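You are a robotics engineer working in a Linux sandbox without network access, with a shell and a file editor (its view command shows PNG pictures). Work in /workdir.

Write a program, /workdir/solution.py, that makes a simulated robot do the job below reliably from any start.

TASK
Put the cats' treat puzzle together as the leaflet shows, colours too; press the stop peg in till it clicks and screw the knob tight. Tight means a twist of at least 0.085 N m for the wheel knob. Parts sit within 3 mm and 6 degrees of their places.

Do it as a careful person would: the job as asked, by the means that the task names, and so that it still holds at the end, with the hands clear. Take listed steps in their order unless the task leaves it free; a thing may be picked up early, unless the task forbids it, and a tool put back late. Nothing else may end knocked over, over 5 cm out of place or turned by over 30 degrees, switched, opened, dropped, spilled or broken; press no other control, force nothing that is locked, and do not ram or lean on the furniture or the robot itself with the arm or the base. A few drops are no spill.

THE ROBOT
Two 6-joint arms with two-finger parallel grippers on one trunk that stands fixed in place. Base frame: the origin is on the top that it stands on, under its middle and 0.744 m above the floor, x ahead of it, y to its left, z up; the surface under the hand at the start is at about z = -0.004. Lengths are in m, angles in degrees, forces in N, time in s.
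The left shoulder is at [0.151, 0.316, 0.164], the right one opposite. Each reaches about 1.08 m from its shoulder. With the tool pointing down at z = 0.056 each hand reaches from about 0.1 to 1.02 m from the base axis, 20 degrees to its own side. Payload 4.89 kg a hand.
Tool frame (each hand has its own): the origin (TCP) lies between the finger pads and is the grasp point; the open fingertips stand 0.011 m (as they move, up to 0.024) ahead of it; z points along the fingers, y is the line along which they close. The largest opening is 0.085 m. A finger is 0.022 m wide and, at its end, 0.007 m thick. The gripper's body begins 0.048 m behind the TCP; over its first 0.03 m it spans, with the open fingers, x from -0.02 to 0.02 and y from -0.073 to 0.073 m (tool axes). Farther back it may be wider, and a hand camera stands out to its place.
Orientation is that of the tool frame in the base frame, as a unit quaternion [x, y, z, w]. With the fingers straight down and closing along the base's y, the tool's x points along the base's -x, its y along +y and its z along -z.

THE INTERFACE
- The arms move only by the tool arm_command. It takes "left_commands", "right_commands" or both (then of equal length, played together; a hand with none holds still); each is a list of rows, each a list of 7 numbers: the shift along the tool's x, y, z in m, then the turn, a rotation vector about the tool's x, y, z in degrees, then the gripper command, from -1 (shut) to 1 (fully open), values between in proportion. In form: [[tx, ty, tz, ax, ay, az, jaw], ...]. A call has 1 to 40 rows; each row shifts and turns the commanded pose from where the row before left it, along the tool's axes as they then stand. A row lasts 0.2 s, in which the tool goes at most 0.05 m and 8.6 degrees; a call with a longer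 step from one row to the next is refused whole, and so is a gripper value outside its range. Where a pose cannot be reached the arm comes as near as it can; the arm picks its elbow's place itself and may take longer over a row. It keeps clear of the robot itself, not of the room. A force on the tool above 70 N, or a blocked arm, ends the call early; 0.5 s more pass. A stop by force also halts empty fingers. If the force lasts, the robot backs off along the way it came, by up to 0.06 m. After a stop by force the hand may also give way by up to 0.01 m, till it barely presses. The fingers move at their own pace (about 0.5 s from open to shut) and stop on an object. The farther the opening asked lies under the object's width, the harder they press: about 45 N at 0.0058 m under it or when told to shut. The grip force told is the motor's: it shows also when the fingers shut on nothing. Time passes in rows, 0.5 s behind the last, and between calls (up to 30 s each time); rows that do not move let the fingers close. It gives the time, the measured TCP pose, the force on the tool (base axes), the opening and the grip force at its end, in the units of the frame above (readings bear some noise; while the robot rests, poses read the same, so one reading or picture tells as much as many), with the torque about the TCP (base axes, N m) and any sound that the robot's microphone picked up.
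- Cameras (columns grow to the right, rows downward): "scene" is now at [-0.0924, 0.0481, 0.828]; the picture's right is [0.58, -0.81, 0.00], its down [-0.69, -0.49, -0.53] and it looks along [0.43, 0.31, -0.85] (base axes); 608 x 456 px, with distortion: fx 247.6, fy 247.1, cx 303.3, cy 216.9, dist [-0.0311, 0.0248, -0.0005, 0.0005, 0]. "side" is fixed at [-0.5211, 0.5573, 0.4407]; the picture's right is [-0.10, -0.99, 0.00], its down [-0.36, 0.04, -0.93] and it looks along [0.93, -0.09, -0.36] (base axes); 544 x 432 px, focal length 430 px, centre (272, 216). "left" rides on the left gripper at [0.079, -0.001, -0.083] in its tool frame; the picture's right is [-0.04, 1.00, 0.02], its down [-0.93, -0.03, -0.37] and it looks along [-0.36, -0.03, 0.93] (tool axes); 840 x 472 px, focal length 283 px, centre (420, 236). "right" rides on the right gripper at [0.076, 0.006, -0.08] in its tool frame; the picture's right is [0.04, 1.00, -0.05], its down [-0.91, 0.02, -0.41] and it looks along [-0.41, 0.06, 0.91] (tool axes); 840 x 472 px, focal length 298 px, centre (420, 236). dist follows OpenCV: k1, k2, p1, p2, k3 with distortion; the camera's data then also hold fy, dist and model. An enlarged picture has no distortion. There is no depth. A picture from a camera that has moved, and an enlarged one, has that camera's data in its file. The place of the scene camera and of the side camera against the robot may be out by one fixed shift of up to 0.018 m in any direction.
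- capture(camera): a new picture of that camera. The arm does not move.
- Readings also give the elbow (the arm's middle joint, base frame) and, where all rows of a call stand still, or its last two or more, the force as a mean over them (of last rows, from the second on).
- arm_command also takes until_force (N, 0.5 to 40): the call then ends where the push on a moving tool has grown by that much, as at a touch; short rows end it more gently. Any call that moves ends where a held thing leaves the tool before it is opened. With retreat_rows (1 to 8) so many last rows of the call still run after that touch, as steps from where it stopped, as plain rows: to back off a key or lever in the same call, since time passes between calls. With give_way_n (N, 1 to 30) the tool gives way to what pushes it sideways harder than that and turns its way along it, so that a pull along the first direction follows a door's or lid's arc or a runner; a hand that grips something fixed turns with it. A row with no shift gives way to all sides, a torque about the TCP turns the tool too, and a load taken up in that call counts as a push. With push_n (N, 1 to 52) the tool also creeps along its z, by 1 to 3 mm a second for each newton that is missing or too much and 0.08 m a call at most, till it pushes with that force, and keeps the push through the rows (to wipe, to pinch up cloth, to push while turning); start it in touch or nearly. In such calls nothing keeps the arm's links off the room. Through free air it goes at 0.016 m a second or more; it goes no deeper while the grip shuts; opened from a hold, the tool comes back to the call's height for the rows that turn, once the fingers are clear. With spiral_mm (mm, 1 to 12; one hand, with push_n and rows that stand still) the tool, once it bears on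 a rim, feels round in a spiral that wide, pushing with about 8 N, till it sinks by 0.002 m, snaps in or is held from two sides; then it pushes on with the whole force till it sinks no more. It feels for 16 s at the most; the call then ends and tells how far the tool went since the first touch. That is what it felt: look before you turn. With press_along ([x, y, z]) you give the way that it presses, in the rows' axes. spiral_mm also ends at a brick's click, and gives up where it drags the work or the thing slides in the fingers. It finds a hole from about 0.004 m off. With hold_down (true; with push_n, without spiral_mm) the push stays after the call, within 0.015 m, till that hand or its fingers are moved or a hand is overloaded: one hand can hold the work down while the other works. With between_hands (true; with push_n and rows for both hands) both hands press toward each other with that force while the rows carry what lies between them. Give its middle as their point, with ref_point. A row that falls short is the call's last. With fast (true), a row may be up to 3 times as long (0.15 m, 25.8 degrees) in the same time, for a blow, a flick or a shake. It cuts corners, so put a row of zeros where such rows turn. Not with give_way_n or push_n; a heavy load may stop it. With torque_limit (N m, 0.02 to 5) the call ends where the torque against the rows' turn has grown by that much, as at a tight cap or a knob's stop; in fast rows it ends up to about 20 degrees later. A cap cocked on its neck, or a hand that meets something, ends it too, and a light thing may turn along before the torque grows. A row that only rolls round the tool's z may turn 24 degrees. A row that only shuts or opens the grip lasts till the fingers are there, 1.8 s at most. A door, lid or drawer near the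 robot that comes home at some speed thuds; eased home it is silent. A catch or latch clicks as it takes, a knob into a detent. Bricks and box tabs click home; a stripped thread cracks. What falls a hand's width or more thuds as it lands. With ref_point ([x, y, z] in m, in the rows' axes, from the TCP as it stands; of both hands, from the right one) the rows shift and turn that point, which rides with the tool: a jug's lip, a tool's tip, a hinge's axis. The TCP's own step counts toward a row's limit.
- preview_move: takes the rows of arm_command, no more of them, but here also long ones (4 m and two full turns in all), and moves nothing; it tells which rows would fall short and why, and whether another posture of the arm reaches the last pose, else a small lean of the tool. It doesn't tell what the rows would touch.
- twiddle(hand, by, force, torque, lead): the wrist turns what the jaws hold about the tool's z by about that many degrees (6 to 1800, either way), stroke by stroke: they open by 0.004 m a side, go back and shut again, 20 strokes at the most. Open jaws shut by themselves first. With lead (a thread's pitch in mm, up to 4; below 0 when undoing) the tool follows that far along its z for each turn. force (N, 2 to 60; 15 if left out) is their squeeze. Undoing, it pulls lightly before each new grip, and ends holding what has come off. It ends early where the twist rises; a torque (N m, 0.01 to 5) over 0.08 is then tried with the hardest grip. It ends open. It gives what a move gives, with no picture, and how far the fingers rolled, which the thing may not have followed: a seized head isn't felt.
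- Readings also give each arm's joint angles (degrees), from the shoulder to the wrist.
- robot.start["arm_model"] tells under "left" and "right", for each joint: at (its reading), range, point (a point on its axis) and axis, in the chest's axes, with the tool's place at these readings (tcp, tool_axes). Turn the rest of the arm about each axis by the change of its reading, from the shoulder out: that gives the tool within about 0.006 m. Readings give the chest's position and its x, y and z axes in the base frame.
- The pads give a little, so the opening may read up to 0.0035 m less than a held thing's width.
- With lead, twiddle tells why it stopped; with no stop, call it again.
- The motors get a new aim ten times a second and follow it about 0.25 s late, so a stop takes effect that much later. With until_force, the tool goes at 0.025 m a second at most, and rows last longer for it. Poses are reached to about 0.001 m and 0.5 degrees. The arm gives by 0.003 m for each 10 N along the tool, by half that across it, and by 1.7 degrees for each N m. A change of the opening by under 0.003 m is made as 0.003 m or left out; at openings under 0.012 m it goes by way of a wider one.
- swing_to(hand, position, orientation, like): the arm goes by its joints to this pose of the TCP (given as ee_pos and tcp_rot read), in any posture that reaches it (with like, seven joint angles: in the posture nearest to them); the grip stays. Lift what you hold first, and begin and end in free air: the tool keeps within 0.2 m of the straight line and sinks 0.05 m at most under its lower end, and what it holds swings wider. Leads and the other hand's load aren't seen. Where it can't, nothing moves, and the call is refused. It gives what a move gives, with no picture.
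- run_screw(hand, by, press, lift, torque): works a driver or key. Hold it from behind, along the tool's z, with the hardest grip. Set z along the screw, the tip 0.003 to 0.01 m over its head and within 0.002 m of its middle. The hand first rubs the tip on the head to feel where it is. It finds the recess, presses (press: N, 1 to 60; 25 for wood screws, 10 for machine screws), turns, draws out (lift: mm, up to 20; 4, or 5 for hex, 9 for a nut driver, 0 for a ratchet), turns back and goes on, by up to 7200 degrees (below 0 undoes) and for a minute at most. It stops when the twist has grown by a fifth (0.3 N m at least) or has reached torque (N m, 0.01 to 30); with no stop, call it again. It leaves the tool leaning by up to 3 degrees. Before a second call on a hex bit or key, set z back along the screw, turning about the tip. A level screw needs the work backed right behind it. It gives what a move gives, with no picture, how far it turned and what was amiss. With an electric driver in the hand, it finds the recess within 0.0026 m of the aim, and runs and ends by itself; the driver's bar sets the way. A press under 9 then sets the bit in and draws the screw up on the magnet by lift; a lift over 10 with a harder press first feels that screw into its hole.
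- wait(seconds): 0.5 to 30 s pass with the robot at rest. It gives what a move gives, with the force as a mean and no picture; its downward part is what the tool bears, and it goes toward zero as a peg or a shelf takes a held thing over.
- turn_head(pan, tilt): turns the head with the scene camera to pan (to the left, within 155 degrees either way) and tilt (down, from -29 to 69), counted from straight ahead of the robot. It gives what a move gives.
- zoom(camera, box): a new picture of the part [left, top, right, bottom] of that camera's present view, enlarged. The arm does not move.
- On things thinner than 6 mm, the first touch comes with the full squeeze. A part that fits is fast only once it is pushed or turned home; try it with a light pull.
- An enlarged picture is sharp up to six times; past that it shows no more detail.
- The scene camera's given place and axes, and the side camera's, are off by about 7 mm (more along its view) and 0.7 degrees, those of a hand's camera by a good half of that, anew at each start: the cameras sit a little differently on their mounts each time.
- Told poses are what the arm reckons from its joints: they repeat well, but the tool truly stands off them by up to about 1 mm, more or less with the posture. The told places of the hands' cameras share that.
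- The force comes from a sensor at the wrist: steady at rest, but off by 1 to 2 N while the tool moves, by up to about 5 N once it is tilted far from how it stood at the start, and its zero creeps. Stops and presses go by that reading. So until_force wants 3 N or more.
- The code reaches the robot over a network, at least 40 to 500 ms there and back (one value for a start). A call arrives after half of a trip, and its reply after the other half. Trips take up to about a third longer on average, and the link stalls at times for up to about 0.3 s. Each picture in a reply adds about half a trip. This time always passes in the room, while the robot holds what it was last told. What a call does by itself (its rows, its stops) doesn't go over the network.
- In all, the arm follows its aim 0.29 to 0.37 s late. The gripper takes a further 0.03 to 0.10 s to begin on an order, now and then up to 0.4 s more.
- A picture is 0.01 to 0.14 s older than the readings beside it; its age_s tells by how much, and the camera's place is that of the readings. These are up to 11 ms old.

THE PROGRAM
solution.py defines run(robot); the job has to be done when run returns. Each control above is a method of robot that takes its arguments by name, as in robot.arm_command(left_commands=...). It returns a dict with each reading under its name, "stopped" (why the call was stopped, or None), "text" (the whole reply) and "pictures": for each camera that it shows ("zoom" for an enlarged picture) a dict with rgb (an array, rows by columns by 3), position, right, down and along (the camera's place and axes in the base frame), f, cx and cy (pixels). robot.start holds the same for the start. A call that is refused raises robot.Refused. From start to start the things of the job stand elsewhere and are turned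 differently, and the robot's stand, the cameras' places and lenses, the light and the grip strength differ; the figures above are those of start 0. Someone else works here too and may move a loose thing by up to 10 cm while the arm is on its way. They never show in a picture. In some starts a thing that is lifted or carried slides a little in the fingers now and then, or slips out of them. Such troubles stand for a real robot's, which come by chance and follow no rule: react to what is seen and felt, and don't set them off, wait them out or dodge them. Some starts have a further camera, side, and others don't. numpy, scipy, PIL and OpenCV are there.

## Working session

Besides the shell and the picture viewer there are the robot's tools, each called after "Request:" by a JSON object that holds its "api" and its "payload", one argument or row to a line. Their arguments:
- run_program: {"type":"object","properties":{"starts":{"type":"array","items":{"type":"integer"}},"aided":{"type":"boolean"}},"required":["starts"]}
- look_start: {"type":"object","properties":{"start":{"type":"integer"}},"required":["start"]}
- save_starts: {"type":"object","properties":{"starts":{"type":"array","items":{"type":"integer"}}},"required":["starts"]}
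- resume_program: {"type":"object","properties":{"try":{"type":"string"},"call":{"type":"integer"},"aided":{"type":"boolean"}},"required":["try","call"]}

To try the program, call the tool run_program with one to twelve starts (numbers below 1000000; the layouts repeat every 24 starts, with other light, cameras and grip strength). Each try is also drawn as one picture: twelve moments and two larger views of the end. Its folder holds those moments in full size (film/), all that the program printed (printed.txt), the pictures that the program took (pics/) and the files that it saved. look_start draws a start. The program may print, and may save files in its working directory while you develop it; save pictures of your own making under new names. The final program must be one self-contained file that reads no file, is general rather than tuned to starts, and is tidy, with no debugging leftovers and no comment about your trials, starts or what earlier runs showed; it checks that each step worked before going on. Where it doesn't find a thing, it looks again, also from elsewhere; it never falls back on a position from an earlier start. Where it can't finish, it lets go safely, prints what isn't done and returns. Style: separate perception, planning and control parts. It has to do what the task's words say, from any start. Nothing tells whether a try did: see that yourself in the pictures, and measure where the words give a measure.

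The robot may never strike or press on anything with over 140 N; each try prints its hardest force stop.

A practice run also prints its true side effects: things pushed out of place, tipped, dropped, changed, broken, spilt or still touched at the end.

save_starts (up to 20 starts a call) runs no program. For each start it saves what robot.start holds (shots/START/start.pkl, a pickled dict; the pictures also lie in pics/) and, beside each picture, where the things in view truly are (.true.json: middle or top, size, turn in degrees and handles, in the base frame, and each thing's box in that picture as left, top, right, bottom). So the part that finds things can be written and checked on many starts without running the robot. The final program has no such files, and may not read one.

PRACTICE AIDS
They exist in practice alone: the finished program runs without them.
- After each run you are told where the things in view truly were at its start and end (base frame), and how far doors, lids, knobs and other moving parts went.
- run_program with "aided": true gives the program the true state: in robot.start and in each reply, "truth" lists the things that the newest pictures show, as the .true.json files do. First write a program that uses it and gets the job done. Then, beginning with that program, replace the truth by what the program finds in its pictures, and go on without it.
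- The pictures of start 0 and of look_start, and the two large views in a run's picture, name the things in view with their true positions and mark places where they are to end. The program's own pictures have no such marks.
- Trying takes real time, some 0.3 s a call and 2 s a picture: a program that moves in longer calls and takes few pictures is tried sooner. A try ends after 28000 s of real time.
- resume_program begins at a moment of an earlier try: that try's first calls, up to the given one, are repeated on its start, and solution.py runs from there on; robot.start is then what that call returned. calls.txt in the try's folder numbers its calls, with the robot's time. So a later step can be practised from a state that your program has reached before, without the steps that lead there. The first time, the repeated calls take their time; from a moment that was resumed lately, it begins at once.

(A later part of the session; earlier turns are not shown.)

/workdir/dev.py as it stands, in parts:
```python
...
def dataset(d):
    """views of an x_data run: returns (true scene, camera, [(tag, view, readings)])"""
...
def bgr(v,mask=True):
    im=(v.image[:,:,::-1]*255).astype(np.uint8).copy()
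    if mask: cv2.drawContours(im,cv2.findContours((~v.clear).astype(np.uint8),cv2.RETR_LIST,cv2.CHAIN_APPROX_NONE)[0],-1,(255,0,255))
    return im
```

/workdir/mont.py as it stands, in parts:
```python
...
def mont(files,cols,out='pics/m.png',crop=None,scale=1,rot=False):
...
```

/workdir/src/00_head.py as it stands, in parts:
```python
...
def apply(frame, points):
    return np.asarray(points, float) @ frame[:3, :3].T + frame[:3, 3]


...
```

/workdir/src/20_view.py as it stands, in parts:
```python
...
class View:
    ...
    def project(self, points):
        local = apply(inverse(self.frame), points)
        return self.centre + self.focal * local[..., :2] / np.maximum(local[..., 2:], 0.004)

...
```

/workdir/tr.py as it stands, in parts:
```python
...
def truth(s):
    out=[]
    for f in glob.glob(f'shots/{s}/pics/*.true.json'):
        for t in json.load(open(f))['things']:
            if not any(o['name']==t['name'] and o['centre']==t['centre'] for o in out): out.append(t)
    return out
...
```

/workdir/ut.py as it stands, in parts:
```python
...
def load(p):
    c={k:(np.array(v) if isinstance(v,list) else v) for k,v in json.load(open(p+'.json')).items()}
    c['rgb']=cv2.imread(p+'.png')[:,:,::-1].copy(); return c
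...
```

```bash
cd /workdir && cat src/20_view.py src/22_board.py
```

```text
# ======================================================================================
# Perception: pictures and edges
# ======================================================================================

BALL = unit(np.array([p for p in itertools.product((-1, 0, 1), repeat=3) if any(p)], float)) * 1.08


@dataclass(eq=False)
class View:
    """A pinhole picture. The camera's frame has x to the right, y down and z along the view."""
    told: np.ndarray                 # where the robot says the camera was
    mount: np.ndarray                # how the camera truly sits against that; shared by a camera's views
    focal: float
    centre: np.ndarray
    size: tuple
    image: np.ndarray = None         # RGB, from 0 to 1
    clear: np.ndarray = None         # 0 where the robot itself is in the picture

    @property
    def frame(self):
        return self.told @ self.mount

    @property
    def position(self):
        return self.frame[:3, 3]

    def project(self, points):
        local = apply(inverse(self.frame), points)
        return self.centre + self.focal * local[..., :2] / np.maximum(local[..., 2:], 0.004)

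    def on_level(self, pixels, z):
        """Where the rays through pixels meet the level z."""
        flat = (np.asarray(pixels, float) - self.centre) / self.focal
        rays = np.concatenate([flat, np.ones_like(flat[..., :1])], -1) @ self.frame[:3, :3].T
        return self.position + rays * (z - self.position[2]) / np.minimum(rays[..., 2:], -1e-3)

    def pixel_size(self, points):
        return np.maximum((points - self.position) @ self.frame[:3, 2], 0.004) / self.focal

    def cover(self, solids, grow=0):
        """Mask of the pixels that convex solids cover."""
        mask = np.zeros(self.size[::-1], np.uint8)
        for solid in solids:
            if ((solid - self.position) @ self.frame[:3, 2]).max() > 0.02:
                outline = cv2.convexHull(np.clip(self.project(solid) * 8, -1e5, 1e5).astype(np.int32))
                cv2.fillConvexPoly(mask, outline, 1, shift=3)
        return cv2.dilate(mask, disc(grow)) > 0

    def hiding(self, solids, grow=2):
        """The same view, with what lies behind the solids counted as unseen."""
        clear = ~self.cover(solids, grow)
        return replace(self, clear=clear if self.clear is None else self.clear & clear)

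    def shows(self, pixels):
        return sample(self.clear.astype(np.float32), pixels) > 0.99


def disc(radius):
    return cv2.getStructuringElement(cv2.MORPH_ELLIPSE, (2 * int(radius) + 1,) * 2)


def blur(image, sigma):
    return cv2.GaussianBlur(np.float32(image), (0, 0), sigma)


def sample(image, pixels):
    """Values of an image at an array of pixel places; 0 outside of it."""
    flat = np.clip(np.reshape(pixels, (-1, 2)), -9, 9999).astype(np.float32)
    padded = np.vstack([flat, np.zeros((1024 - len(flat) % 1024, 2), np.float32)]).reshape(-1, 1024, 2)
    values = cv2.remap(image, padded, None, cv2.INTER_LINEAR).reshape(-1, *image.shape[2:])
    return values[:len(flat)].reshape(np.shape(pixels)[:-1] + image.shape[2:])


def brightness(rgb):
    return np.log(rgb.mean(-1) + 0.03)


def darkness(rgb):
    return -brightness(rgb)


def chroma(rgb):
    """Colour without brightness: how much redder, and how much bluer, than green."""
    return np.log((rgb[..., ::2] + 0.03) / (rgb[..., 1:2] + 0.03))


def warmth(rgb):
    return np.log((rgb[..., 0] + 0.03) / (rgb[..., 2] + 0.03))


@dataclass
class Edges:
    """Points on a model's edges (in mm) with where, and facing which way, a view shows them."""
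    view: View
    points: np.ndarray
    pixels: np.ndarray
    normals: np.ndarray

    def __len__(self):
        return len(self.points)

    def only(self, keep):
        return Edges(self.view, self.points[keep], self.pixels[keep], self.normals[keep])

    def snapped(self, inside, reach):
        """The edges, each moved by up to reach pixels to the step at which inside(colour) falls off."""
        if not len(self):
            return self
        pace = max(0.5, reach / 14)
        span = int(np.ceil(reach / pace))
        steps = np.arange(-span - 5, span + 6) * pace
        sideways = self.normals[:, None, None, ::-1] * [1, -1] * (np.arange(-2, 3) * pace * 1.5)[:, None]
        places = self.pixels[:, None, None] + self.normals[:, None, None] * steps[:, None, None] + sideways
        colours = ndimage.gaussian_filter1d(sample(self.view.image, places).mean(2), 1.0, axis=1)
        level = inside(colours)
        fall = level[:, :-8] - level[:, 8:]
        change = np.linalg.norm(colours[:, 5:-3] - colours[:, 3:-5], axis=-1)
        strength = np.sqrt(change) * np.clip(fall, 0, 0.4) * np.exp(-0.5 * (steps[4:-4] / reach) ** 2)
        peaks = (change[:, 1:-1] >= change[:, :-2]) & (change[:, 1:-1] > change[:, 2:])
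        rows, best = np.arange(len(self)), (strength[:, 1:-1] * peaks).argmax(1) + 1
        before, at, after = change[rows, best - 1], change[rows, best], change[rows, best + 1]
        offset = steps[best + 4] + pace * np.clip((after - before) / (2 * (2 * at - before - after) + 1e-9), -1, 1)
        moved = Edges(self.view, self.points, self.pixels + self.normals * offset[:, None], self.normals)
        return moved.only(peaks[rows, best - 1] & (fall[rows, best] > 0.07) & self.view.shows(moved.pixels))

    def misfit(self, frame, scale):
        """By how many pixels the model, put at frame, misses each edge."""
        return ((self.view.project(apply(frame, self.points * scale)) - self.pixels) * self.normals).sum(-1)


def softened(errors, width):
    """Errors in units of width, with large ones shrunk so that they do not sway a fit."""
    return np.sign(errors) * np.sqrt(np.log1p((errors / width) ** 2))


# ======================================================================================
# Perception: the board
# ======================================================================================

def line_edge(a, b, z, spacing=4.0):
    """Rows of point and tangent along an edge that has its inside to the left."""
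    a, b = np.array([*a, z], float), np.array([*b, z], float)
    points = np.linspace(a, b, int(np.linalg.norm(b - a) / spacing) + 2)[1:-1]
    return np.c_[points, np.tile(unit(b - a), (len(points), 1))]


def round_edge(centre, radii, z=0.0, count=24):
    circle, stretch = ring(1.0, 0.0, count=count), np.r_[np.broadcast_to(radii, 2), 1]
    return np.c_[circle * stretch + [*centre, z], unit(np.cross(Z, circle) * stretch)]


def box_edge(xs, ys, z):
    corners = [(xs[0], ys[0]), (xs[1], ys[0]), (xs[1], ys[1]), (xs[0], ys[1])]
    return np.vstack([line_edge(corners[k - 1], corners[k], z) for k in range(4)])


def projected(view, frame, scale, edge):
    """The part of a model's edge that a view shows."""
    pixels = view.project(apply(frame, edge[:, :3] * scale))
    along = unit(view.project(apply(frame, (edge[:, :3] + 0.1 * edge[:, 3:]) * scale)) - pixels)
    return Edges(view, edge[:, :3], pixels, along[:, ::-1] * [-1, 1]).only(view.shows(pixels))


RAIL_SPANS = [(TRACK_Y - RAIL_OUTER, TRACK_Y - RAIL_INNER), (TRACK_Y + RAIL_INNER, TRACK_Y + RAIL_OUTER)]
BOARD_SPANS = np.outer(BOARD_SIZE[:2], [-0.5, 0.5])
BOARD_TOP, BOARD_FOOT = box_edge(*BOARD_SPANS, 0.0), box_edge(*BOARD_SPANS, -BOARD_SIZE[2])
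RAIL_TOPS = np.vstack([box_edge(RAIL_ENDS, span, RAIL_HEIGHT) for span in RAIL_SPANS])
RAIL_TOPS = RAIL_TOPS[(RAIL_TOPS[:, 0] > -135) & ((RAIL_TOPS[:, 0] < 40) | (abs(RAIL_TOPS[:, 1] - TRACK_Y) > 20))]
SMALL_HOLES = ([(stop, 10.0) for stop in SLIDER_STOPS] + [(PEG_HOLE, PEG_HOLE_RADIUS)]
               + [((STUD[0], STUD[1] + side * TREAT_HOLE_OFFSET), TREAT_HOLE_RADIUS) for side in (-1, 1)])
PAW = ((118.0, -57.0), (8.0, 6.5))
BOARD_MARKS = np.vstack([round_edge(well, WELL_RADIUS, count=48) for well in WELLS]
                        + [round_edge(*mark) for mark in SMALL_HOLES + [PAW]])
BOARD_SLAB = np.array(list(itertools.product(*BOARD_SPANS, (0, -BOARD_SIZE[2]))))
BOARD_FITTINGS = ([np.array(list(itertools.product(RAIL_ENDS, span, (0, RAIL_HEIGHT)))) for span in RAIL_SPANS]
                  + [lathe((5, 0), (5, STUD_HEIGHT)) + [*STUD, 0]])


def placed_solids(solids, frame, scale):
    return [apply(frame, solid * scale) for solid in solids]


def board_edges(view, frame, scale, reach):
    """The board's edges as found within reach (m) of where frame puts them, and how many were sought."""
    eye = apply(inverse(frame), view.position) / scale

    def facing(edge):
        return (unit(eye - edge[:, :3]) * np.cross(edge[:, 3:], Z)).sum(1)

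    past_rails = view.hiding(placed_solids(BOARD_FITTINGS, frame, scale))
    outline = np.vstack([BOARD_TOP[facing(BOARD_TOP) < 0], BOARD_FOOT[facing(BOARD_FOOT) > 0.15][::3]])
    sought = [(projected(past_rails, frame, scale, outline), warmth),
              (projected(past_rails, frame, scale, BOARD_MARKS), darkness),
              (projected(view, frame, scale, RAIL_TOPS[facing(RAIL_TOPS) < 0]), darkness)]
    pixels = max(2.0, reach / view.pixel_size(frame[:3, 3]))
    return [edges.snapped(inside, pixels) for edges, inside in sought], sum(len(edges) for edges, _ in sought)


def board_agreement(view, frame, scale):
    """The share of the board's edges in a view that lie where frame puts them."""
    found, sought = board_edges(view, frame, scale, 0.001)
    close = max(1.0, 0.0004 / view.pixel_size(frame[:3, 3]))
    return sum((np.abs(edges.misfit(frame, scale)) < close).sum() for edges in found) / max(sought, 120)


def fit_board(view, frame, scale, reaches=(0.004, 0.002, 0.001)):
    """The board's pose in one view, starting from a near guess."""
    for reach in reaches:
        found, _ = board_edges(view, frame, scale, reach)
        width = max(0.5, reach / view.pixel_size(frame[:3, 3]) / 6)

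        def errors(change, frame=frame, found=found, width=width):
            moved = frame @ upright(change[:3] * MM, change[3])
            return np.concatenate([softened(edges.misfit(moved, scale), width) for edges in found] + [change / 10])
        change = least_squares(errors, np.zeros(4), diff_step=None, max_nfev=30).x
        frame = frame @ upright(change[:3] * MM, change[3])
    return frame


def calibrate(groups, frame, scale, keep_scale=False):
    """Finds how a hand camera sits, together with the board's pose and scale, from views of the board.

    The views of one group differ only by a roll of the wrist, so they share the arm's own small error.
    The camera's mount, which all these views share, is corrected in place.
    """
    mount = groups[0][0].mount
    spread = np.r_[[50] * 4, 1e-3 if keep_scale else 10, [3] * 3, [0.4] * 3,
                   ([0.4] * 3 + [0.04] * 3) * len(groups)]

    def unpack(values):
        mount[:] = small_pose(values[5:11])
        board = frame @ upright(values[:3] * MM, values[3])
        return board, scale * (1 + values[4] / 100), [board @ small_pose(own) for own in values[11:].reshape(-1, 6)]

    seen_at = [[fit_board(view, frame, scale, (0.014, 0.008, 0.004, 0.002)) for view in group] for group in groups]
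    values, size = np.zeros(len(spread)), scale
    for width in (3.0, 0.8, 0.5):
        found = [[edges for view, at in zip(group, places) for edges in board_edges(view, at, size, 0.001)[0]]
                 for group, places in zip(groups, seen_at)]

        def errors(values, found=found, width=width):
            _, size, boards = unpack(values)
            return np.concatenate([0.5 * softened(edges.misfit(board, size), width)
                                   for board, group in zip(boards, found) for edges in group] + [values / spread])
        values = least_squares(errors, values, x_scale="jac", max_nfev=25).x
        board, size, boards = unpack(values)
        seen_at = [[at] * len(group) for at, group in zip(boards, groups)]
    agreement = [board_agreement(view, at, size) for at, group in zip(boards, groups) for view in group]
    calibrate.values, calibrate.boards = values, boards  # DEV
    return board, size, agreement
```

```bash
cd /workdir && cat src/40_kin.py src/41_space.py
```

```text
# ======================================================================================
# Planning: the arms and the room
# ======================================================================================

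def chain(a, b, count):
    """Evenly spaced points from a to b, for each of several postures."""
    return a[:, None] + (b - a)[:, None] * np.linspace(0, 1, count)[None, :, None]


class Kinematics:
    """Closed-form model of one arm, elbow up and wrist as it stands at the start."""

    def __init__(self, model, chest):
        points = np.array(model["point"]) + chest
        self.base = points[0]
        self.side = np.sign(model["axis"][0][2])
        self.limits = np.delete(model["range"], 2, axis=0)
        across = np.array(model["axis"][1])
        self.shoulder_offset = (points[1] - points[0]) @ across
        self.forearm_offset = (points[4] - points[0]) @ across
        self.wrist_offset = (points[5] - points[0]) @ across
        self.upper = np.linalg.norm(np.cross(points[3] - points[1], across))
        self.fore = np.linalg.norm(np.cross(points[4] - points[3], across))
        self.wrist = abs((points[6] - points[5]) @ model["axis"][5])
        self.hand = abs((np.array(model["tcp"]) + chest - points[5]) @ model["axis"][6])

    @staticmethod
    def _plane(azimuth):
        zero = np.zeros_like(azimuth)
        return (np.stack([np.cos(azimuth), np.sin(azimuth), zero], -1),
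                np.stack([-np.sin(azimuth), np.cos(azimuth), zero], -1))

    def solve(self, poses):
        """Joint angles (degrees) for each tool pose; NaN where there are none."""
        poses = np.reshape(poses, (-1, 4, 4))
        tool_x, tool_z = poses[:, :3, 0], poses[:, :3, 2]
        centre = poses[:, :3, 3] - self.hand * tool_z - self.base
        with np.errstate(invalid="ignore"):
            azimuth = np.arctan2(centre[:, 1], centre[:, 0]) - np.arcsin(
                self.wrist_offset / np.hypot(centre[:, 0], centre[:, 1]))
            out, across = self._plane(azimuth)
            link = unit(np.cross(tool_z, across))
            joint = centre - self.wrist * link
            far, high = (joint * out).sum(1), joint[:, 2]
            elbow = np.arccos((far ** 2 + high ** 2 - self.upper ** 2 - self.fore ** 2)
                              / (2 * self.upper * self.fore))
            shoulder = np.arctan2(far, high) - np.arctan2(
                self.fore * np.sin(elbow), self.upper + self.fore * np.cos(elbow))
            pitch = np.arctan2(-link[:, 2], (link * out).sum(1))
            swing = np.pi / 2 - self.side * np.arcsin((tool_z * across).sum(1))
            roll = np.arctan2((np.cross(-link, tool_x) * tool_z).sum(1), -(link * tool_x).sum(1))
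        angles = np.degrees(np.stack([self.side * azimuth, shoulder, elbow, shoulder + elbow - pitch,
                                      swing, self.side * roll], 1))
        angles[:, 0] = wrap(angles[:, 0])
        return angles

    def slack(self, angles):
        """Degrees left to the nearest joint limit or singular posture."""
        low, high = self.limits.T.copy()
        low[2], low[4], high[4] = 14.0, 20.0, 160.0
        return np.nan_to_num(np.minimum(angles - low, high - angles).min(1), nan=-180.0)

    def skeleton(self, angles):
        """Corner points of the arm from the base to the wrist centre, and the tool poses."""
        q = np.radians(np.reshape(angles, (-1, 6))).T[:, :, None]
        out, across = self._plane(self.side * q[0, :, 0])
        base = np.broadcast_to(self.base, out.shape)
        shoulder = base + self.shoulder_offset * across
        elbow = shoulder + self.upper * (np.sin(q[1]) * out + np.cos(q[1]) * Z)
        inner = elbow + (self.forearm_offset - self.shoulder_offset) * across
        first = inner + self.fore * (np.sin(q[1] + q[2]) * out + np.cos(q[1] + q[2]) * Z)
        second = first + (self.wrist_offset - self.forearm_offset) * across
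        pitch, swing, roll = q[1] + q[2] - q[3], self.side * (np.pi / 2 - q[4]), self.side * q[5]
        link = np.cos(pitch) * out - np.sin(pitch) * Z
        centre = second + self.wrist * link
        tool_z = np.cos(swing) * np.cross(across, link) + np.sin(swing) * across
        tool_x = -np.cos(roll) * link - np.sin(roll) * np.cross(tool_z, link)
        tools = np.tile(np.eye(4), (len(out), 1, 1))
        tools[:, :3] = np.stack([tool_x, np.cross(tool_z, tool_x), tool_z, centre + self.hand * tool_z], -1)
        return (base, shoulder, elbow, inner, first, second, centre), tools


def fingertip(opening):
    """How far the fingertips stand ahead of the TCP; they swing forward as the jaws shut."""
    return np.sqrt(0.0575 ** 2 - (opening / 2 - 0.0057) ** 2) - 0.033


def hand_spheres(opening):
    """Rows of x, y, z, radius in the tool frame that cover the gripper and its camera."""
    tip, half = fingertip(opening), opening / 2
    finger = [(x, half + 0.004, tip - back, 0.0045) for x in (-0.007, 0.007) for back in (0.0045, 0.013, 0.022)]
    finger += [(0, half + 0.008, tip - 0.036, 0.013), (0, half + 0.019, tip - 0.050, 0.016),
               (0, half / 2 + 0.033, -0.050, 0.020), (0, 0.050, -0.075, 0.022)]
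    body = [(0, 0, -0.085, 0.040), (0, 0, -0.120, 0.044), (-0.052, 0, -0.110, 0.024),
            (0.060, 0, -0.112, 0.014), (0.087, 0, -0.096, 0.026)]
    return np.array(finger + [(x, -y, z, r) for x, y, z, r in finger] + body)


def box(frame, half, margin=0.0):
    """Signed distance to a box, as a function of points; likewise the three below."""
    into = inverse(frame)

    def distance(points):
        over = np.abs(apply(into, points)) - half
        return np.linalg.norm(np.maximum(over, 0), axis=-1) + np.minimum(over.max(-1), 0) - margin
    return distance


def drum(frame, radius, half_height, margin=0.0):
    into = inverse(frame)

    def distance(points):
        local = apply(into, points)
        wide, high = np.hypot(local[..., 0], local[..., 1]) - radius, np.abs(local[..., 2]) - half_height
        return np.hypot(np.maximum(wide, 0), np.maximum(high, 0)) + np.minimum(np.maximum(wide, high), 0) - margin
    return distance


def rod(a, b, radius):
    a, along = np.array(a, float), np.subtract(b, a)

    def distance(points):
        share = np.clip((points - a) @ along / (along @ along), 0, 1)
        return np.linalg.norm(points - a - share[..., None] * along, axis=-1) - radius
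    return distance


def convex(normals, points_on_faces, margin=0.0):
    normals = np.array(normals, float)
    offsets = (normals * points_on_faces).sum(1)
    return lambda points: (points @ normals.T - offsets).max(-1) - margin


MAST = [((0, 0, 0), (0, 0, 0.022), 0.056), ((-0.095, -0.012, 0.085), (0.068, -0.012, 0.085), 0.017),
        ((-0.095, 0.012, 0.085), (0.068, 0.012, 0.085), 0.017), ((0, 0, 0.09), (-0.11, 0, 0.75), 0.022)]
HEAD = ((-0.13, 0, 0.74), (-0.13, 0, 0.86), 0.10)
LINK_RADII = (0.066, 0.050, 0.064, 0.042, 0.048, 0.048)


class Body:
    """The room that one arm takes up."""

    def __init__(self, kinematics):
        self.kinematics = kinematics
        self.column = (kinematics.base * [1, 1, 0], kinematics.base, 0.074)
        self.plate = (pose(kinematics.base * [1, 1, 0]), np.array([0.095, 0.095, 0.012]))

    def rods(self, angles):
        """The links of one posture as (end, end, radius)."""
        joints, tools = self.kinematics.skeleton(angles)
        palm, left, right, camera = apply(tools[0], [(0, 0, -0.09), (0, 0.04, -0.03), (0, -0.04, -0.03),
                                                     (0.085, 0, -0.095)])
        joints = [joint[0] for joint in joints] + [palm]
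        return [self.column, *zip(joints, joints[1:], LINK_RADII + (0.044,)), (left, right, 0.055),
                (palm, camera, 0.03)]

    def spheres(self, angles, extra):
        """Centres and radii for the upper links, and the same for the wrist with the spheres of extra."""
        (base, shoulder, elbow, inner, first, second, centre), tools = self.kinematics.skeleton(angles)
        flange = tools[:, :3, 3] - 0.155 * tools[:, :3, 2]
        upper = [(chain(base, shoulder, 3)[:, 1:], 0), (chain(shoulder, elbow, 8)[:, 1:-1], 1),
                 (chain(elbow, inner, 3), 2), (chain(inner, first, 9)[:, 1:-1], 3)]
        wrist = [(chain(first, second, 4), 4), (chain(second, centre, 3)[:, 1:], 5),
                 (chain(centre, flange, 3)[:, 1:], 3)]
        carried = np.einsum("nij,mj->nmi", tools[:, :3, :3], extra[:, :3]) + tools[:, None, :3, 3]

        def gather(links):
            return (np.hstack([points for points, _ in links]),
                    np.concatenate([np.full(points.shape[1], LINK_RADII[k]) for points, k in links]))
        return gather(upper), gather(wrist), (carried, extra[:, 3])


class Space:
    """Tells how much room one arm has at tool poses, over and above the safety margins."""

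    def __init__(self, scene, body, other, other_angles=None, without=None):
        self.body, self.kinematics, self.table = body, body.kinematics, scene.table
        others = [other.column] if other_angles is None else other.rods(other_angles)
        self.tall = [rod(a, b, r + 0.012) for a, b, r in MAST + [HEAD] + others]
        self.tall += [convex([normal], [point], 0.015) for point, normal in scene.walls]
        self.low = [convex([Z], [Z * scene.table], -0.003), rod(*body.column[:2], body.column[2] + 0.012),
                    box(*body.plate, 0.006), box(*other.plate, 0.006)]
        if scene.leaflet is not None:
            self.tall.append(self._leaflet(scene))
        if scene.board is not None:
            self.low += self._board(scene)
        for part in scene.parts:
            if part is not without:
                self.low += self._part(part, scene.scale)

    @staticmethod
    def _leaflet(scene):
        face = turn(X, LEAFLET_LEAN)
        normals = np.array([face[:, 2], X, -X, Y, Z]) @ scene.leaflet[:3, :3].T
        points = np.array([0 * X, X / 2, -X / 2, Y * LEAFLET_DEPTH, face[:, 1] * LEAFLET_HEIGHT])
        return convex(normals, apply(scene.leaflet, points * scene.leaflet_width), 0.012)

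    @staticmethod
    def _board(scene):
        s = scene.scale
        rails = np.array([np.ptp(RAIL_ENDS) / 2, RAIL_OUTER, RAIL_HEIGHT])
        return [box(scene.on_board((0, 0), -BOARD_SIZE[2] / 2), BOARD_SIZE * s / 2),
                box(scene.on_board((np.mean(RAIL_ENDS), TRACK_Y)), rails * s),
                drum(scene.on_board(STUD), 5 * s, STUD_HEIGHT * s)]

    @staticmethod
    def _part(part, scale):
        pieces = []
        for solid in part.shape.solids:
            low, high = solid.min(0) * scale, solid.max(0) * scale
            frame, half = part.frame @ pose((low + high) / 2), (high - low) / 2
            margin = 0.0 if part.fitted else 0.003
            is_round = abs(half[0] - half[1]) < MM
            pieces.append(drum(frame, half[0], half[2], margin) if is_round else box(frame, half, margin))
        return pieces

    def room(self, poses, opening, load=None):
        """Clearance in m at each pose; negative where it collides or cannot be reached."""
        angles = self.kinematics.solve(poses)
        slack = self.kinematics.slack(angles)
        room = np.full(len(angles), -1.0)
        fine = slack > 2.0
        if not fine.any():
            return room
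        extra = hand_spheres(opening) if load is None else np.vstack([hand_spheres(opening), load])
        upper, wrist, hand = self.body.spheres(angles[fine], extra)
        outer = np.hstack([wrist[0], hand[0]]), np.r_[wrist[1] + 0.012, hand[1]]
        whole = np.hstack([upper[0], outer[0]]), np.r_[upper[1] + 0.012, outer[1]]
        gaps = [(distance(whole[0]) - whole[1]).min(1) for distance in self.tall]
        gaps += [(distance(outer[0]) - outer[1]).min(1) for distance in self.low]
        own = np.linalg.norm(outer[0][:, :, None] - upper[0][:, None, :7], axis=-1)
        gaps.append((own - outer[1][:, None] - upper[1][:7]).min((1, 2)) - 0.008)
        room[fine] = np.min(gaps, axis=0)
        return room

    def swing(self, a, b):
        """Poses along the way that turns each joint evenly from pose a to pose b."""
        start, end = self.kinematics.solve([a, b])
        if np.isnan(start + end).any():
            return [b]
        dense = self.kinematics.skeleton(np.linspace(start, end, 400))[1]
        steps = np.maximum(np.linalg.norm(np.diff(dense[:, :3, 3], axis=0), axis=1) / 0.040,
                           np.degrees(np.linalg.norm(np.diff(dense[:, :3, :3], axis=0), axis=(1, 2))) / 10.0)
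        covered = np.cumsum(steps)
        marks = np.linspace(0, covered[-1], int(covered[-1]) + 2)[1:-1]
        return list(dense[np.searchsorted(covered, marks) + 1]) + [b]

    def tucked(self, azimuth, height, reach=0.36, roll=0.0):
        """Pose with the hand pointing down, drawn in near the arm's base."""
        kin = self.kinematics
        position = kin.base * [1, 1, 0] + turn(Z, azimuth) @ [reach, kin.wrist_offset, height]
        return pose(position, downward(azimuth - kin.side * roll))

    def routes(self, start, goal, opening, load=None):
        """Yields free ways from start to goal, the most direct first."""
        ends = self.room([start, goal], opening, load)
        if ends[1] < -0.5:
            return
        angles = self.kinematics.solve([start, goal])
        for reach, rise in itertools.product((None, 0.42, 0.33, 0.55), (0.0, 0.14, 0.22, 0.32, 0.42)):
            height = self.table + rise
            stops = [shifted(end, Z * max(0.0, height - end[2, 3])) for end in (start, goal)]
            if reach:
                vias = [self.tucked(self.kinematics.side * q[0], max(height, 0.12), reach, q[5]) for q in angles]
                stops = [stops[0], *vias, stops[1]]
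            stops = [stop for stop, room in zip(stops, self.room(stops, opening, load)) if room > -0.5]
            stops = [start] + stops + [goal]
            way = [p for a, b in zip(stops, stops[1:]) if gap(a, b) > (1e-5, 0) for p in self.swing(a, b)] or [goal]
            away = np.linalg.norm(np.array(way)[:, None, :3, 3] - [start[:3, 3], goal[:3, 3]], axis=-1)
            needed = np.minimum(0.012, (ends - 0.002 + 0.08 * away).min(1))
            if (self.room(way, opening, load) >= needed).all():
                yield way


def downward(yaw, tilt=0.0):
    """Tool axes with the fingers down; a positive tilt lifts the camera's side."""
    return turn(Z, yaw) @ np.diag([-1.0, 1.0, -1.0]) @ turn(Y, tilt)
```

```bash
cd /workdir && cat src/60_control.py src/61_camera.py dev.py aid.py x_data.py mont.py build.py
```

```text
# ======================================================================================
# Control
# ======================================================================================

WIDE_OPEN = 0.085


class Link:
    """The robot, together with its newest readings."""

    def __init__(self, robot):
        self.robot, self.readings = robot, dict(robot.start)

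    def call(self, name, **arguments):
        try:
            reply = getattr(self.robot, name)(**arguments)
        except self.robot.Refused as refusal:
            raise Setback(f"{name} was refused: {refusal}") from refusal
        self.readings.update(reply)
        return reply


class Arm:
    """Moves one arm and reads its sensors."""

    def __init__(self, link, name):
        self.link, self.name = link, name
        chest = np.array(link.readings["chest position"])
        self.body = Body(Kinematics(link.readings["arm_model"][name], chest))
        self.asked_opening = WIDE_OPEN

    def _reading(self, what):
        return np.array(self.link.readings[f"{self.name}_{what}"], float)

    @property
    def tool(self):
        return pose(self._reading("ee_pos"), Rotation.from_quat(self._reading("tcp_rot")).as_matrix())

    @property
    def angles(self):
        return np.delete(self._reading("joint angles"), 2)

    @property
    def opening(self):
        return float(self._reading("opening"))

    @property
    def force(self):
        return self._reading("force")

    @property
    def torque(self):
        return self._reading("ft_torque")

    def _rows(self, poses):
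        jaw = float(np.clip(2 * self.asked_opening / WIDE_OPEN - 1, -1, 1))
        steps = [inverse(a) @ b for a, b in zip([self.tool] + poses, poses)]
        return [[*step[:3, 3].tolist(), *Rotation.from_matrix(step[:3, :3]).as_rotvec(degrees=True).tolist(), jaw]
                for step in steps]

    def command(self, poses, **guards):
        return self.link.call("arm_command", **{f"{self.name}_commands": self._rows(poses)}, **guards)

    def can_follow(self, poses):
        """Asks the robot whether it would get along these poses without meeting itself."""
        stride = -(-len(poses) // 40)
        rows = self._rows(poses[::-1][::stride][::-1])
        return "fall short" not in self.link.call("preview_move", **{f"{self.name}_commands": rows})["text"]

    def follow(self, poses):
        """Goes along poses through free air."""
        for first in range(0, len(poses), 36):
            stretch = poses[first:first + 36]
            reply = self.command(straight(self.tool, stretch[0], 0.048, 8.4) + stretch[1:])
            distance, angle = gap(self.tool, stretch[-1])
            if reply["stopped"] or distance > 0.008 or angle > 3:
                raise Setback(f"the {self.name} arm stopped short: {reply['stopped']}")


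def finger_solids(opening):
    """Convex pieces, in the tool frame, that make up what a hand camera sees of its own fingers."""
    tip, half = fingertip(opening), opening / 2
    outlines = [(0.011, [(half, tip), (half + 0.008, tip), (half, tip - 0.038), (half + 0.008, tip - 0.038)]),
                (0.010, [(half + 0.007, tip - 0.004), (half + 0.016, tip - 0.022), (half + 0.017, tip - 0.040),
                         (half + 0.001, tip - 0.040)]),
                (0.015, [(half + 0.001, tip - 0.038), (half + 0.018, tip - 0.036), (half + 0.033, tip - 0.048),
                         (half + 0.030, tip - 0.060), (half + 0.001, tip - 0.050)]),
                (0.020, [(half + 0.001, tip - 0.041), (half + 0.008, tip - 0.037), (half + 0.015, tip - 0.043),
                         (0.006, -0.078), (0.021, -0.078)]),
                (0.015, [(half + 0.018, tip - 0.046), (half + 0.033, tip - 0.048), (0.072, -0.090),
                         (0.046, -0.090)])]
    return [np.array([(x, side * y, z) for x in (-width, width) for y, z in outline])
            for width, outline in outlines for side in (-1, 1)]


def rod_solids(a, b, radius):
    stops = np.linspace(a, b, int(np.linalg.norm(np.subtract(b, a)) / 0.08) + 2)
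    return [np.vstack([p + radius * BALL, q + radius * BALL]) for p, q in zip(stops, stops[1:])]


def camera_frame(picture):
    axes = np.stack([picture["right"], picture["down"], picture["along"]], 1)
    return pose(picture["position"], Rotation.from_matrix(axes).as_matrix())


class HandCamera:
    """Takes pictures with one hand's camera and knows where the robot hides the view."""

    def __init__(self, arm, other):
        self.arm, self.other = arm, other
        picture = arm.link.call("capture", camera=arm.name)["pictures"][arm.name]
        self.on_tool = inverse(arm.tool) @ camera_frame(picture)
        self.mount, self.calibrated = np.eye(4), False
        self.lens = self._lens(picture)

    @staticmethod
    def _lens(picture):
        return picture["f"], np.array([picture["cx"], picture["cy"]]) - 0.5, picture["rgb"].shape[1::-1]

    def _robot_solids(self, tool, opening):
        body = self.arm.body
        rods = MAST + body.rods(body.kinematics.solve(tool))[:6] + self.other.body.rods(self.other.angles)
        solids = [solid for a, b, radius in rods for solid in rod_solids(a, b, radius)]
        solids += [apply(frame, np.sign(BALL) * half) for frame, half in (body.plate, self.other.body.plate)]
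        doubt = (0.001 if self.calibrated else 0.004) * np.vstack([np.eye(3), -np.eye(3)])
        return solids + [apply(tool, (solid[:, None] + doubt).reshape(-1, 3)) for solid in finger_solids(opening)]

    def foresee(self, tool, opening):
        """The view, without its image, that the camera would have at a tool pose."""
        return View(tool @ self.on_tool, self.mount, *self.lens).hiding(self._robot_solids(tool, opening))

    def look(self, at=None):
        """A new picture; if points are given, one enlarged about them."""
        arm = self.arm
        if at is None:
            picture = arm.link.call("capture", camera=arm.name)["pictures"][arm.name]
        else:
            whole = View(arm.tool @ self.on_tool, self.mount, *self.lens)
            pixels = whole.project(at)
            low = np.clip(pixels.min(0), 0, np.subtract(whole.size, 80))
            high = np.clip(pixels.max(0), low + 80, whole.size)
            picture = arm.link.call("zoom", camera=arm.name, box=np.r_[low, high].astype(int).tolist())
            picture = picture["pictures"]["zoom"]
        view = View(camera_frame(picture), self.mount, *self._lens(picture), np.float32(picture["rgb"]) / 255)
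        return view.hiding(self._robot_solids(arm.tool, arm.opening))


import glob,pickle,json,sys
for _f in sorted(glob.glob('/workdir/src/*.py')): exec(compile(open(_f).read(),_f,'exec'))
exec(open('/workdir/aid.py').read())
from tr import truth
np.set_printoptions(precision=3,suppress=True,linewidth=160)
def start(s): return pickle.load(open(f'/workdir/shots/{s}/start.pkl','rb'))
import ut,os
from mont import mont
class FakeLink:
    def __init__(s,st): s.readings=dict(st);s.pic=None
    def call(s,name,camera=None,box=None): return {'pictures':{camera:s.pic,'zoom':s.pic}}
def dataset(d):
    """views of an x_data run: returns (true scene, camera, [(tag, view, readings)])"""
    meta=pickle.load(open(d+'/meta.pkl','rb'))
    files=[f[:-4] for f in sorted(glob.glob(d+'/pics/*.png')) if '000_' not in os.path.basename(f)]
    link=FakeLink(start(0));L=Arm(link,'left');R=Arm(link,'right');out=[];things={}
    for (tag,rd),f in zip(meta,files):
        link.readings.update(rd);link.pic=ut.load(f)
        for t in rd['truth']: things[t['name'],tuple(t['centre'])]=t
        if tag=='first': cam=HandCamera(L,R)
        out.append((tag,cam.look(),rd))
    for t in truth(int(d.split('start')[-1])%24):
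        if t['name']=='puzzle leaflet' and not any(k[0]==t['name'] for k in things): things[t['name'],0]=t
    return true_scene(list(things.values())),cam,out
def bgr(v,mask=True):
    im=(v.image[:,:,::-1]*255).astype(np.uint8).copy()
    if mask: cv2.drawContours(im,cv2.findContours((~v.clear).astype(np.uint8),cv2.RETR_LIST,cv2.CHAIN_APPROX_NONE)[0],-1,(255,0,255))
    return im
def true_scene(things):
    sc=Scene()
    b=[t for t in things if t['name']=='puzzle board'][0]
    sc.scale=(b['size'][0]+b['size'][1])/490; sc.table=b['foot_top_z'][0]
    sc.board=upright([*b['centre'][:2],sc.table+BOARD_SIZE[2]*sc.scale],b['yaw'])
    for t in things:
        n=t['name']
        if n=='puzzle leaflet':
            sc.leaflet=upright([*t['centre'][:2],sc.table],t['yaw'])@pose([0,-t['size'][1]/2,0]); sc.leaflet_width=t['size'][0]
        sh={'slider':SLIDER,'cup':CUP,'dome':DOME,'peg':PEG,'wheel':WHEEL,'knob':KNOB}.get(n.split()[-1])
        if sh:
            col={CUP:'steel',PEG:'black',KNOB:'black',WHEEL:'green'}.get(sh,n.split()[0])
            sc.parts.append(Part(sh,col,upright([*t['centre'][:2],t['foot_top_z'][0]],t['yaw'])))
    return sc
import pickle
def run(robot):
    link=Link(robot);L=Arm(link,'left');Rr=Arm(link,'right')
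    meta=[]
    def note(tag): meta.append((tag,{k:v for k,v in link.readings.items() if k not in('pictures','text')}))
    cam=HandCamera(L,Rr);note('first')
    def shot(tag,at=None): cam.look(at);note(tag)
    things={}
    def upd():
        for t in link.readings['truth']: things[t['name'],tuple(t['centre'])]=t
        return true_scene(list(things.values()))
    sc=upd()
    def go(a,o,T):
        for way in itertools.islice(Space(sc,a.body,o.body,o.angles).routes(a.tool,T,a.opening),3):
            if a.can_follow(way): a.follow(way);return True
        print('no way');return False
    try:
        go(Rr,L,shifted(Rr.tool,Z*(0.42-Rr.tool[2,3])))
        go(Rr,L,Space(sc,Rr.body,L.body).tucked(45,0.55))
        go(L,Rr,shifted(L.tool,Z*(0.42-L.tool[2,3])))
        sp=Space(sc,L.body,Rr.body,Rr.angles)
        for roll in(-110,0,110):
            go(L,Rr,sp.tucked(5,0.46,0.36,roll));shot('over');sc=upd()
        sp=Space(sc,L.body,Rr.body,Rr.angles);kin=sp.kinematics
        done=False
        for h in(0.15,0.2,0.25):
          for off in((0,0),(0,30),(30,40),(0,60),(60,60),(0,90),(60,100)):
            q=kin.solve(pose(sc.on_board(off)[:3,3]+Z*h,downward(0)))
            if np.isnan(q).any(): continue
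            Q=np.repeat(q,4,0);Q[:,5]=(135,45,-45,-135);P=kin.skeleton(Q)[1]
            if not done and sp.room(P,.085).min()>.012:
                done=True;c=P[0][:3,3]
                for T in P: go(L,Rr,T);shot('roll')
        for T in [pose(c+Z*.15,downward(yaw_of(sc.board)+90))]:
            if go(L,Rr,T): shot('cal')
        for y,tilt,d in((0,35,.13),(180,35,.13),(90,0,.09),(90,30,.16)):
            A=downward(yaw_of(sc.board)+y,tilt);T=pose(sc.on_board((0,20))[:3,3]-A[:,2]*d,A)
            if sp.room([T],.085)[0]>.012 and go(L,Rr,T): shot('cal')
        pan=apply(sc.leaflet@pose(axes=turn(X,LEAFLET_LEAN)),np.array([[.1,.02,0],[.48,.02,0],[.1,.25,0],[.48,.25,0]])*sc.leaflet_width)
        A=downward(yaw_of(sc.leaflet)+90,-15);T=pose(pan.mean(0)-A[:,2]*.25,A)
        if go(L,Rr,T): shot('leaflet');shot('panel',pan)
        for az,reach,roll in((-35,.36,90),(-35,.5,150),(-45,.36,-150)):
            if go(L,Rr,sp.tucked(az,0.3,reach,roll)): shot('survey');sc=upd()
        for p in sorted(sc.parts,key=lambda p:heading(p.position-kin.base)):
            sp=Space(sc,L.body,Rr.body,Rr.angles,p);w=p.shape.grip_width*sc.scale
            for tilt in(0,15,30,45):
                G=[pose(p.position+Z*(p.shape.grip_low*sc.scale+0.011*np.sin(np.radians(tilt)))-A[:,2]*fingertip(w),A) for A in(downward(y,tilt) for y in range(0,360,15))]
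                H=[g@pose(-Z*.075) for g in G]
                r=np.minimum(sp.room(G,w+.016),sp.room(H,.085)-.003)
                if r.max()>0:
                    k=np.argmax(np.where(r>0,-np.abs(np.nan_to_num(kin.solve(H)[:,5])),-999))
                    if go(L,Rr,H[k]): shot('part '+p.colour+' '+p.shape.name,p.position+Z*.015+BALL*(p.shape.radius*sc.scale+.02))
                    break
    except Setback as e: print(e)
    pickle.dump(meta,open('meta.pkl','wb'))
import sys,cv2,numpy as np,os
def mont(files,cols,out='pics/m.png',crop=None,scale=1,rot=False):
    ims=[]
    for f in files:
        im=cv2.imread(f) if isinstance(f,str) else f
        if rot: im=im[::-1,::-1].copy()
        if crop: im=im[:,crop[0]:crop[1]].copy()
        if scale!=1: im=cv2.resize(im,None,fx=scale,fy=scale,interpolation=cv2.INTER_AREA if scale<1 else cv2.INTER_CUBIC)
        if isinstance(f,str): cv2.putText(im,os.path.basename(f)[:-4],(3,14),0,.5,(0,255,255),1)
        ims.append(im)
    H=max(i.shape[0] for i in ims);W=max(i.shape[1] for i in ims)
    ims=[cv2.copyMakeBorder(i,0,H-i.shape[0],0,W-i.shape[1],0) for i in ims]
    while len(ims)%cols: ims.append(np.zeros_like(ims[0]))
    cv2.imwrite(out,np.vstack([np.hstack(ims[i:i+cols]) for i in range(0,len(ims),cols)]))
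import glob,sys
txt=''.join(open(f).read() for f in sorted(glob.glob('src/*.py')))
for f in sys.argv[1:]: txt+='\n\n'+open(f).read()
open('solution.py','w').write(txt.rstrip()+'\n')
compile(txt,'solution.py','exec')
```

```bash
cd /workdir && cat tr.py ut.py t_cal.py && python3 - <<E
from dev import *
for t in truth(0): print(t)
E
ls runs
```

```text
import json,glob,pickle
def truth(s):
    out=[]
    for f in glob.glob(f'shots/{s}/pics/*.true.json'):
        for t in json.load(open(f))['things']:
            if not any(o['name']==t['name'] and o['centre']==t['centre'] for o in out): out.append(t)
    return out
if __name__=='__main__':
  for s in range(24):
    st=pickle.load(open(f'shots/{s}/start.pkl','rb'))
    print('==',s,st['left_ee_pos'],st['right_ee_pos'],st['left_tcp_rot'],st['head pan, tilt'],list(st['pictures']),st['chest position'])
    for t in sorted(truth(s),key=lambda t:t['name']):
        if s<3 or t['name'] in('puzzle board','puzzle leaflet') or t['tilt']!=0 or not any(k in t['name'] for k in('slider','dome','cup','wheel','peg')):
            print('  ',t['name'],t['centre'],t['size'],t['yaw'],t['tilt'],t['foot_top_z'],{k:v for k,v in t.items() if k not in('name','centre','size','yaw','tilt','foot_top_z','box')})
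import json,cv2,numpy as np
def load(p):
    c={k:(np.array(v) if isinstance(v,list) else v) for k,v in json.load(open(p+'.json')).items()}
    c['rgb']=cv2.imread(p+'.png')[:,:,::-1].copy(); return c
def proj(c,P):
    d=np.asarray(P)-c['position']; z=d@c['along']
    return np.stack([c['cx']+c['f']*(d@c['right'])/z,c['cy']+c['f']*(d@c['down'])/z],-1)
def rect(c,o,ex,ey,xr,yr,res):
    X,Y=np.meshgrid(np.arange(*xr,res),np.arange(yr[1],yr[0],-res))
    uv=proj(c,np.array(o)+X[...,None]*np.array(ex)+Y[...,None]*np.array(ey)).astype(np.float32)
    return cv2.remap(c['rgb'][:,:,::-1].copy(),uv[...,0],uv[...,1],cv2.INTER_CUBIC)
def grid(im,xr,yr,res,step=0.01):
    for x in np.arange(np.ceil(xr[0]/step),xr[1]/step):
        u=int(round((x*step-xr[0])/res)); 
        for y in np.arange(np.ceil(yr[0]/step),yr[1]/step):
            v=int(round((yr[1]-y*step)/res)); cv2.circle(im,(u,v),1,(255,255,0),-1)
            cv2.putText(im,str(int(round(y*step*1000))),(0,v+4),0,.4,(0,255,255))
        cv2.putText(im,str(int(round(x*step*1000))),(u-10,10),0,.35,(0,255,255))
    return im
from dev import *
import time
def cal(d):
    sc,cam,V=dataset(d)
    groups=[[v for t,v,_ in V if t=='roll'],[v for t,v,_ in V if t=='over']]+[[v] for t,v,_ in V if t=='cal']
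    groups=[g for g in groups if g]
    t0=time.time();b,s,ag=calibrate(groups,sc.board,sc.scale)
    print(d,'dboard',(b[:3,3]-sc.board[:3,3])/MM,'yaw %.2f'%wrap(yaw_of(b)-yaw_of(sc.board)),'scale %.4f'%(s/sc.scale),'mount',calibrate.values[5:11],'ag',np.round(ag,2),'%.0fs'%(time.time()-t0))
    return sc,cam,V,groups,b,s
if __name__=='__main__':
    for d in sys.argv[1:]:
        sc,cam,V,groups,b,s=cal(d);print('  own',np.abs(calibrate.values[11:].reshape(-1,6)).max(0))
        pickle.dump((cam.mount,b,s),open(d+'/cal.pkl','wb'))
{'name': 'puzzle board', 'centre': [0.391, 0.407, 0.024], 'size': [0.314, 0.199, 0.056], 'yaw': -124.0, 'tilt': 0, 'foot_top_z': [-0.004, 0.052], 'box': [220, 219, 292, 274]}
{'name': 'blue slider', 'centre': [0.18, 0.08, 0.014], 'size': [0.052, 0.046, 0.036], 'yaw': -177.0, 'tilt': 0, 'foot_top_z': [-0.004, 0.031], 'box': [463, 278, 498, 304]}
{'name': 'treat cup', 'centre': [0.265, 0.048, 0.011], 'size': [0.048, 0.048, 0.031], 'yaw': -135.0, 'tilt': 0, 'foot_top_z': [-0.004, 0.027], 'box': [461, 257, 488, 279]}
{'name': 'blue dome', 'centre': [0.41, 0.684, 0.014], 'size': [0.052, 0.052, 0.037], 'yaw': -142.0, 'tilt': 0, 'foot_top_z': [-0.004, 0.032], 'box': [170, 241, 193, 260]}
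{'name': 'yellow slider', 'centre': [0.087, 0.276, 0.014], 'size': [0.052, 0.046, 0.036], 'yaw': -127.0, 'tilt': 0, 'foot_top_z': [-0.004, 0.031], 'box': [384, 310, 421, 341]}
{'name': 'treat cup', 'centre': [0.668, 0.463, 0.011], 'size': [0.048, 0.048, 0.031], 'yaw': -104.0, 'tilt': 0, 'foot_top_z': [-0.004, 0.027], 'box': [258, 202, 274, 217]}
{'name': 'yellow dome', 'centre': [0.698, 0.601, 0.014], 'size': [0.052, 0.052, 0.037], 'yaw': -134.0, 'tilt': 0, 'foot_top_z': [-0.004, 0.032], 'box': [210, 200, 228, 215]}
{'name': 'red slider', 'centre': [0.208, 0.256, 0.014], 'size': [0.052, 0.046, 0.036], 'yaw': -126.0, 'tilt': 0, 'foot_top_z': [-0.004, 0.031], 'box': [373, 275, 405, 301]}
{'name': 'treat cup', 'centre': [0.452, 0.752, 0.011], 'size': [0.048, 0.048, 0.031], 'yaw': -126.0, 'tilt': 0, 'foot_top_z': [-0.004, 0.027], 'box': [143, 234, 165, 254]}
{'name': 'red dome', 'centre': [0.69, 0.766, 0.014], 'size': [0.052, 0.052, 0.037], 'yaw': -118.0, 'tilt': 0, 'foot_top_z': [-0.004, 0.032], 'box': [153, 203, 172, 217]}
{'name': 'treat wheel', 'centre': [0.306, 0.181, 0.005], 'size': [0.084, 0.082, 0.019], 'yaw': -123.0, 'tilt': 0, 'foot_top_z': [-0.004, 0.015], 'box': [387, 257, 426, 277]}
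{'name': 'stop peg', 'centre': [0.516, 0.569, 0.011], 'size': [0.021, 0.021, 0.031], 'yaw': -106.0, 'tilt': 0, 'foot_top_z': [-0.004, 0.027], 'box': [226, 224, 235, 237]}
{'name': 'wheel knob', 'centre': [0.044, 0.181, 0.005], 'size': [0.028, 0.028, 0.018], 'yaw': 173.0, 'tilt': 0, 'foot_top_z': [-0.004, 0.014], 'box': [458, 330, 478, 346]}
{'name': 'puzzle leaflet', 'centre': [0.56, 0.138, 0.123], 'size': [0.402, 0.184, 0.254], 'yaw': -141.0, 'tilt': 0, 'foot_top_z': [-0.004, 0.25], 'box': [314, 123, 484, 258]}
003_start10
004_start10
006_start10
007_start10
008_start10
009_start0
009_start10
009_start12
009_start2
009_start5
009_start7
```

View /workdir/start0/pics/000_scene.png

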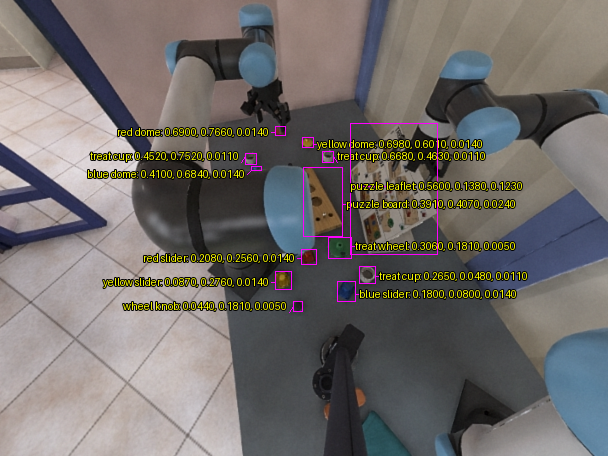

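```bash
cd /workdir && cat >> dev.py <<'E'
def calset(d):
    sc,cam,V=dataset(d)
    m,b,s=pickle.load(open(d+'/cal.pkl','rb'));cam.mount[:]=m
    return sc,cam,V,b,s
E
python3 - <<E
from dev import *
sc,cam,V,b,s=calset('runs/009_start0')
print([t for t,_,_ in V])
ims=[]
for t,v,rd in V:
    if t.startswith('part'):
        im=bgr(v)
        p=min([p for p in sc.parts if t=='part '+p.colour+' '+p.shape.name],key=lambda p:np.linalg.norm(v.project(p.position)-[420,236]))
        for so in p.shape.solids:
            h=cv2.convexHull((v.project(apply(p.frame,so*s))*8).astype(np.int32))
            cv2.polylines(im,[h],True,(255,255,255),1,cv2.LINE_AA,3)
        ims.append(im[40:440,220:620])
mont(ims,4)
E
```

```text
['first', 'over', 'over', 'over', 'roll', 'roll', 'roll', 'roll', 'cal', 'cal', 'cal', 'cal', 'cal', 'leaflet', 'panel', 'survey', 'survey', 'survey', 'part black knob', 'part yellow slider', 'part blue slider', 'part steel cup', 'part red slider', 'part green wheel', 'part steel cup', 'part yellow dome', 'part black stop peg', 'part red dome', 'part blue dome', 'part steel cup']
```

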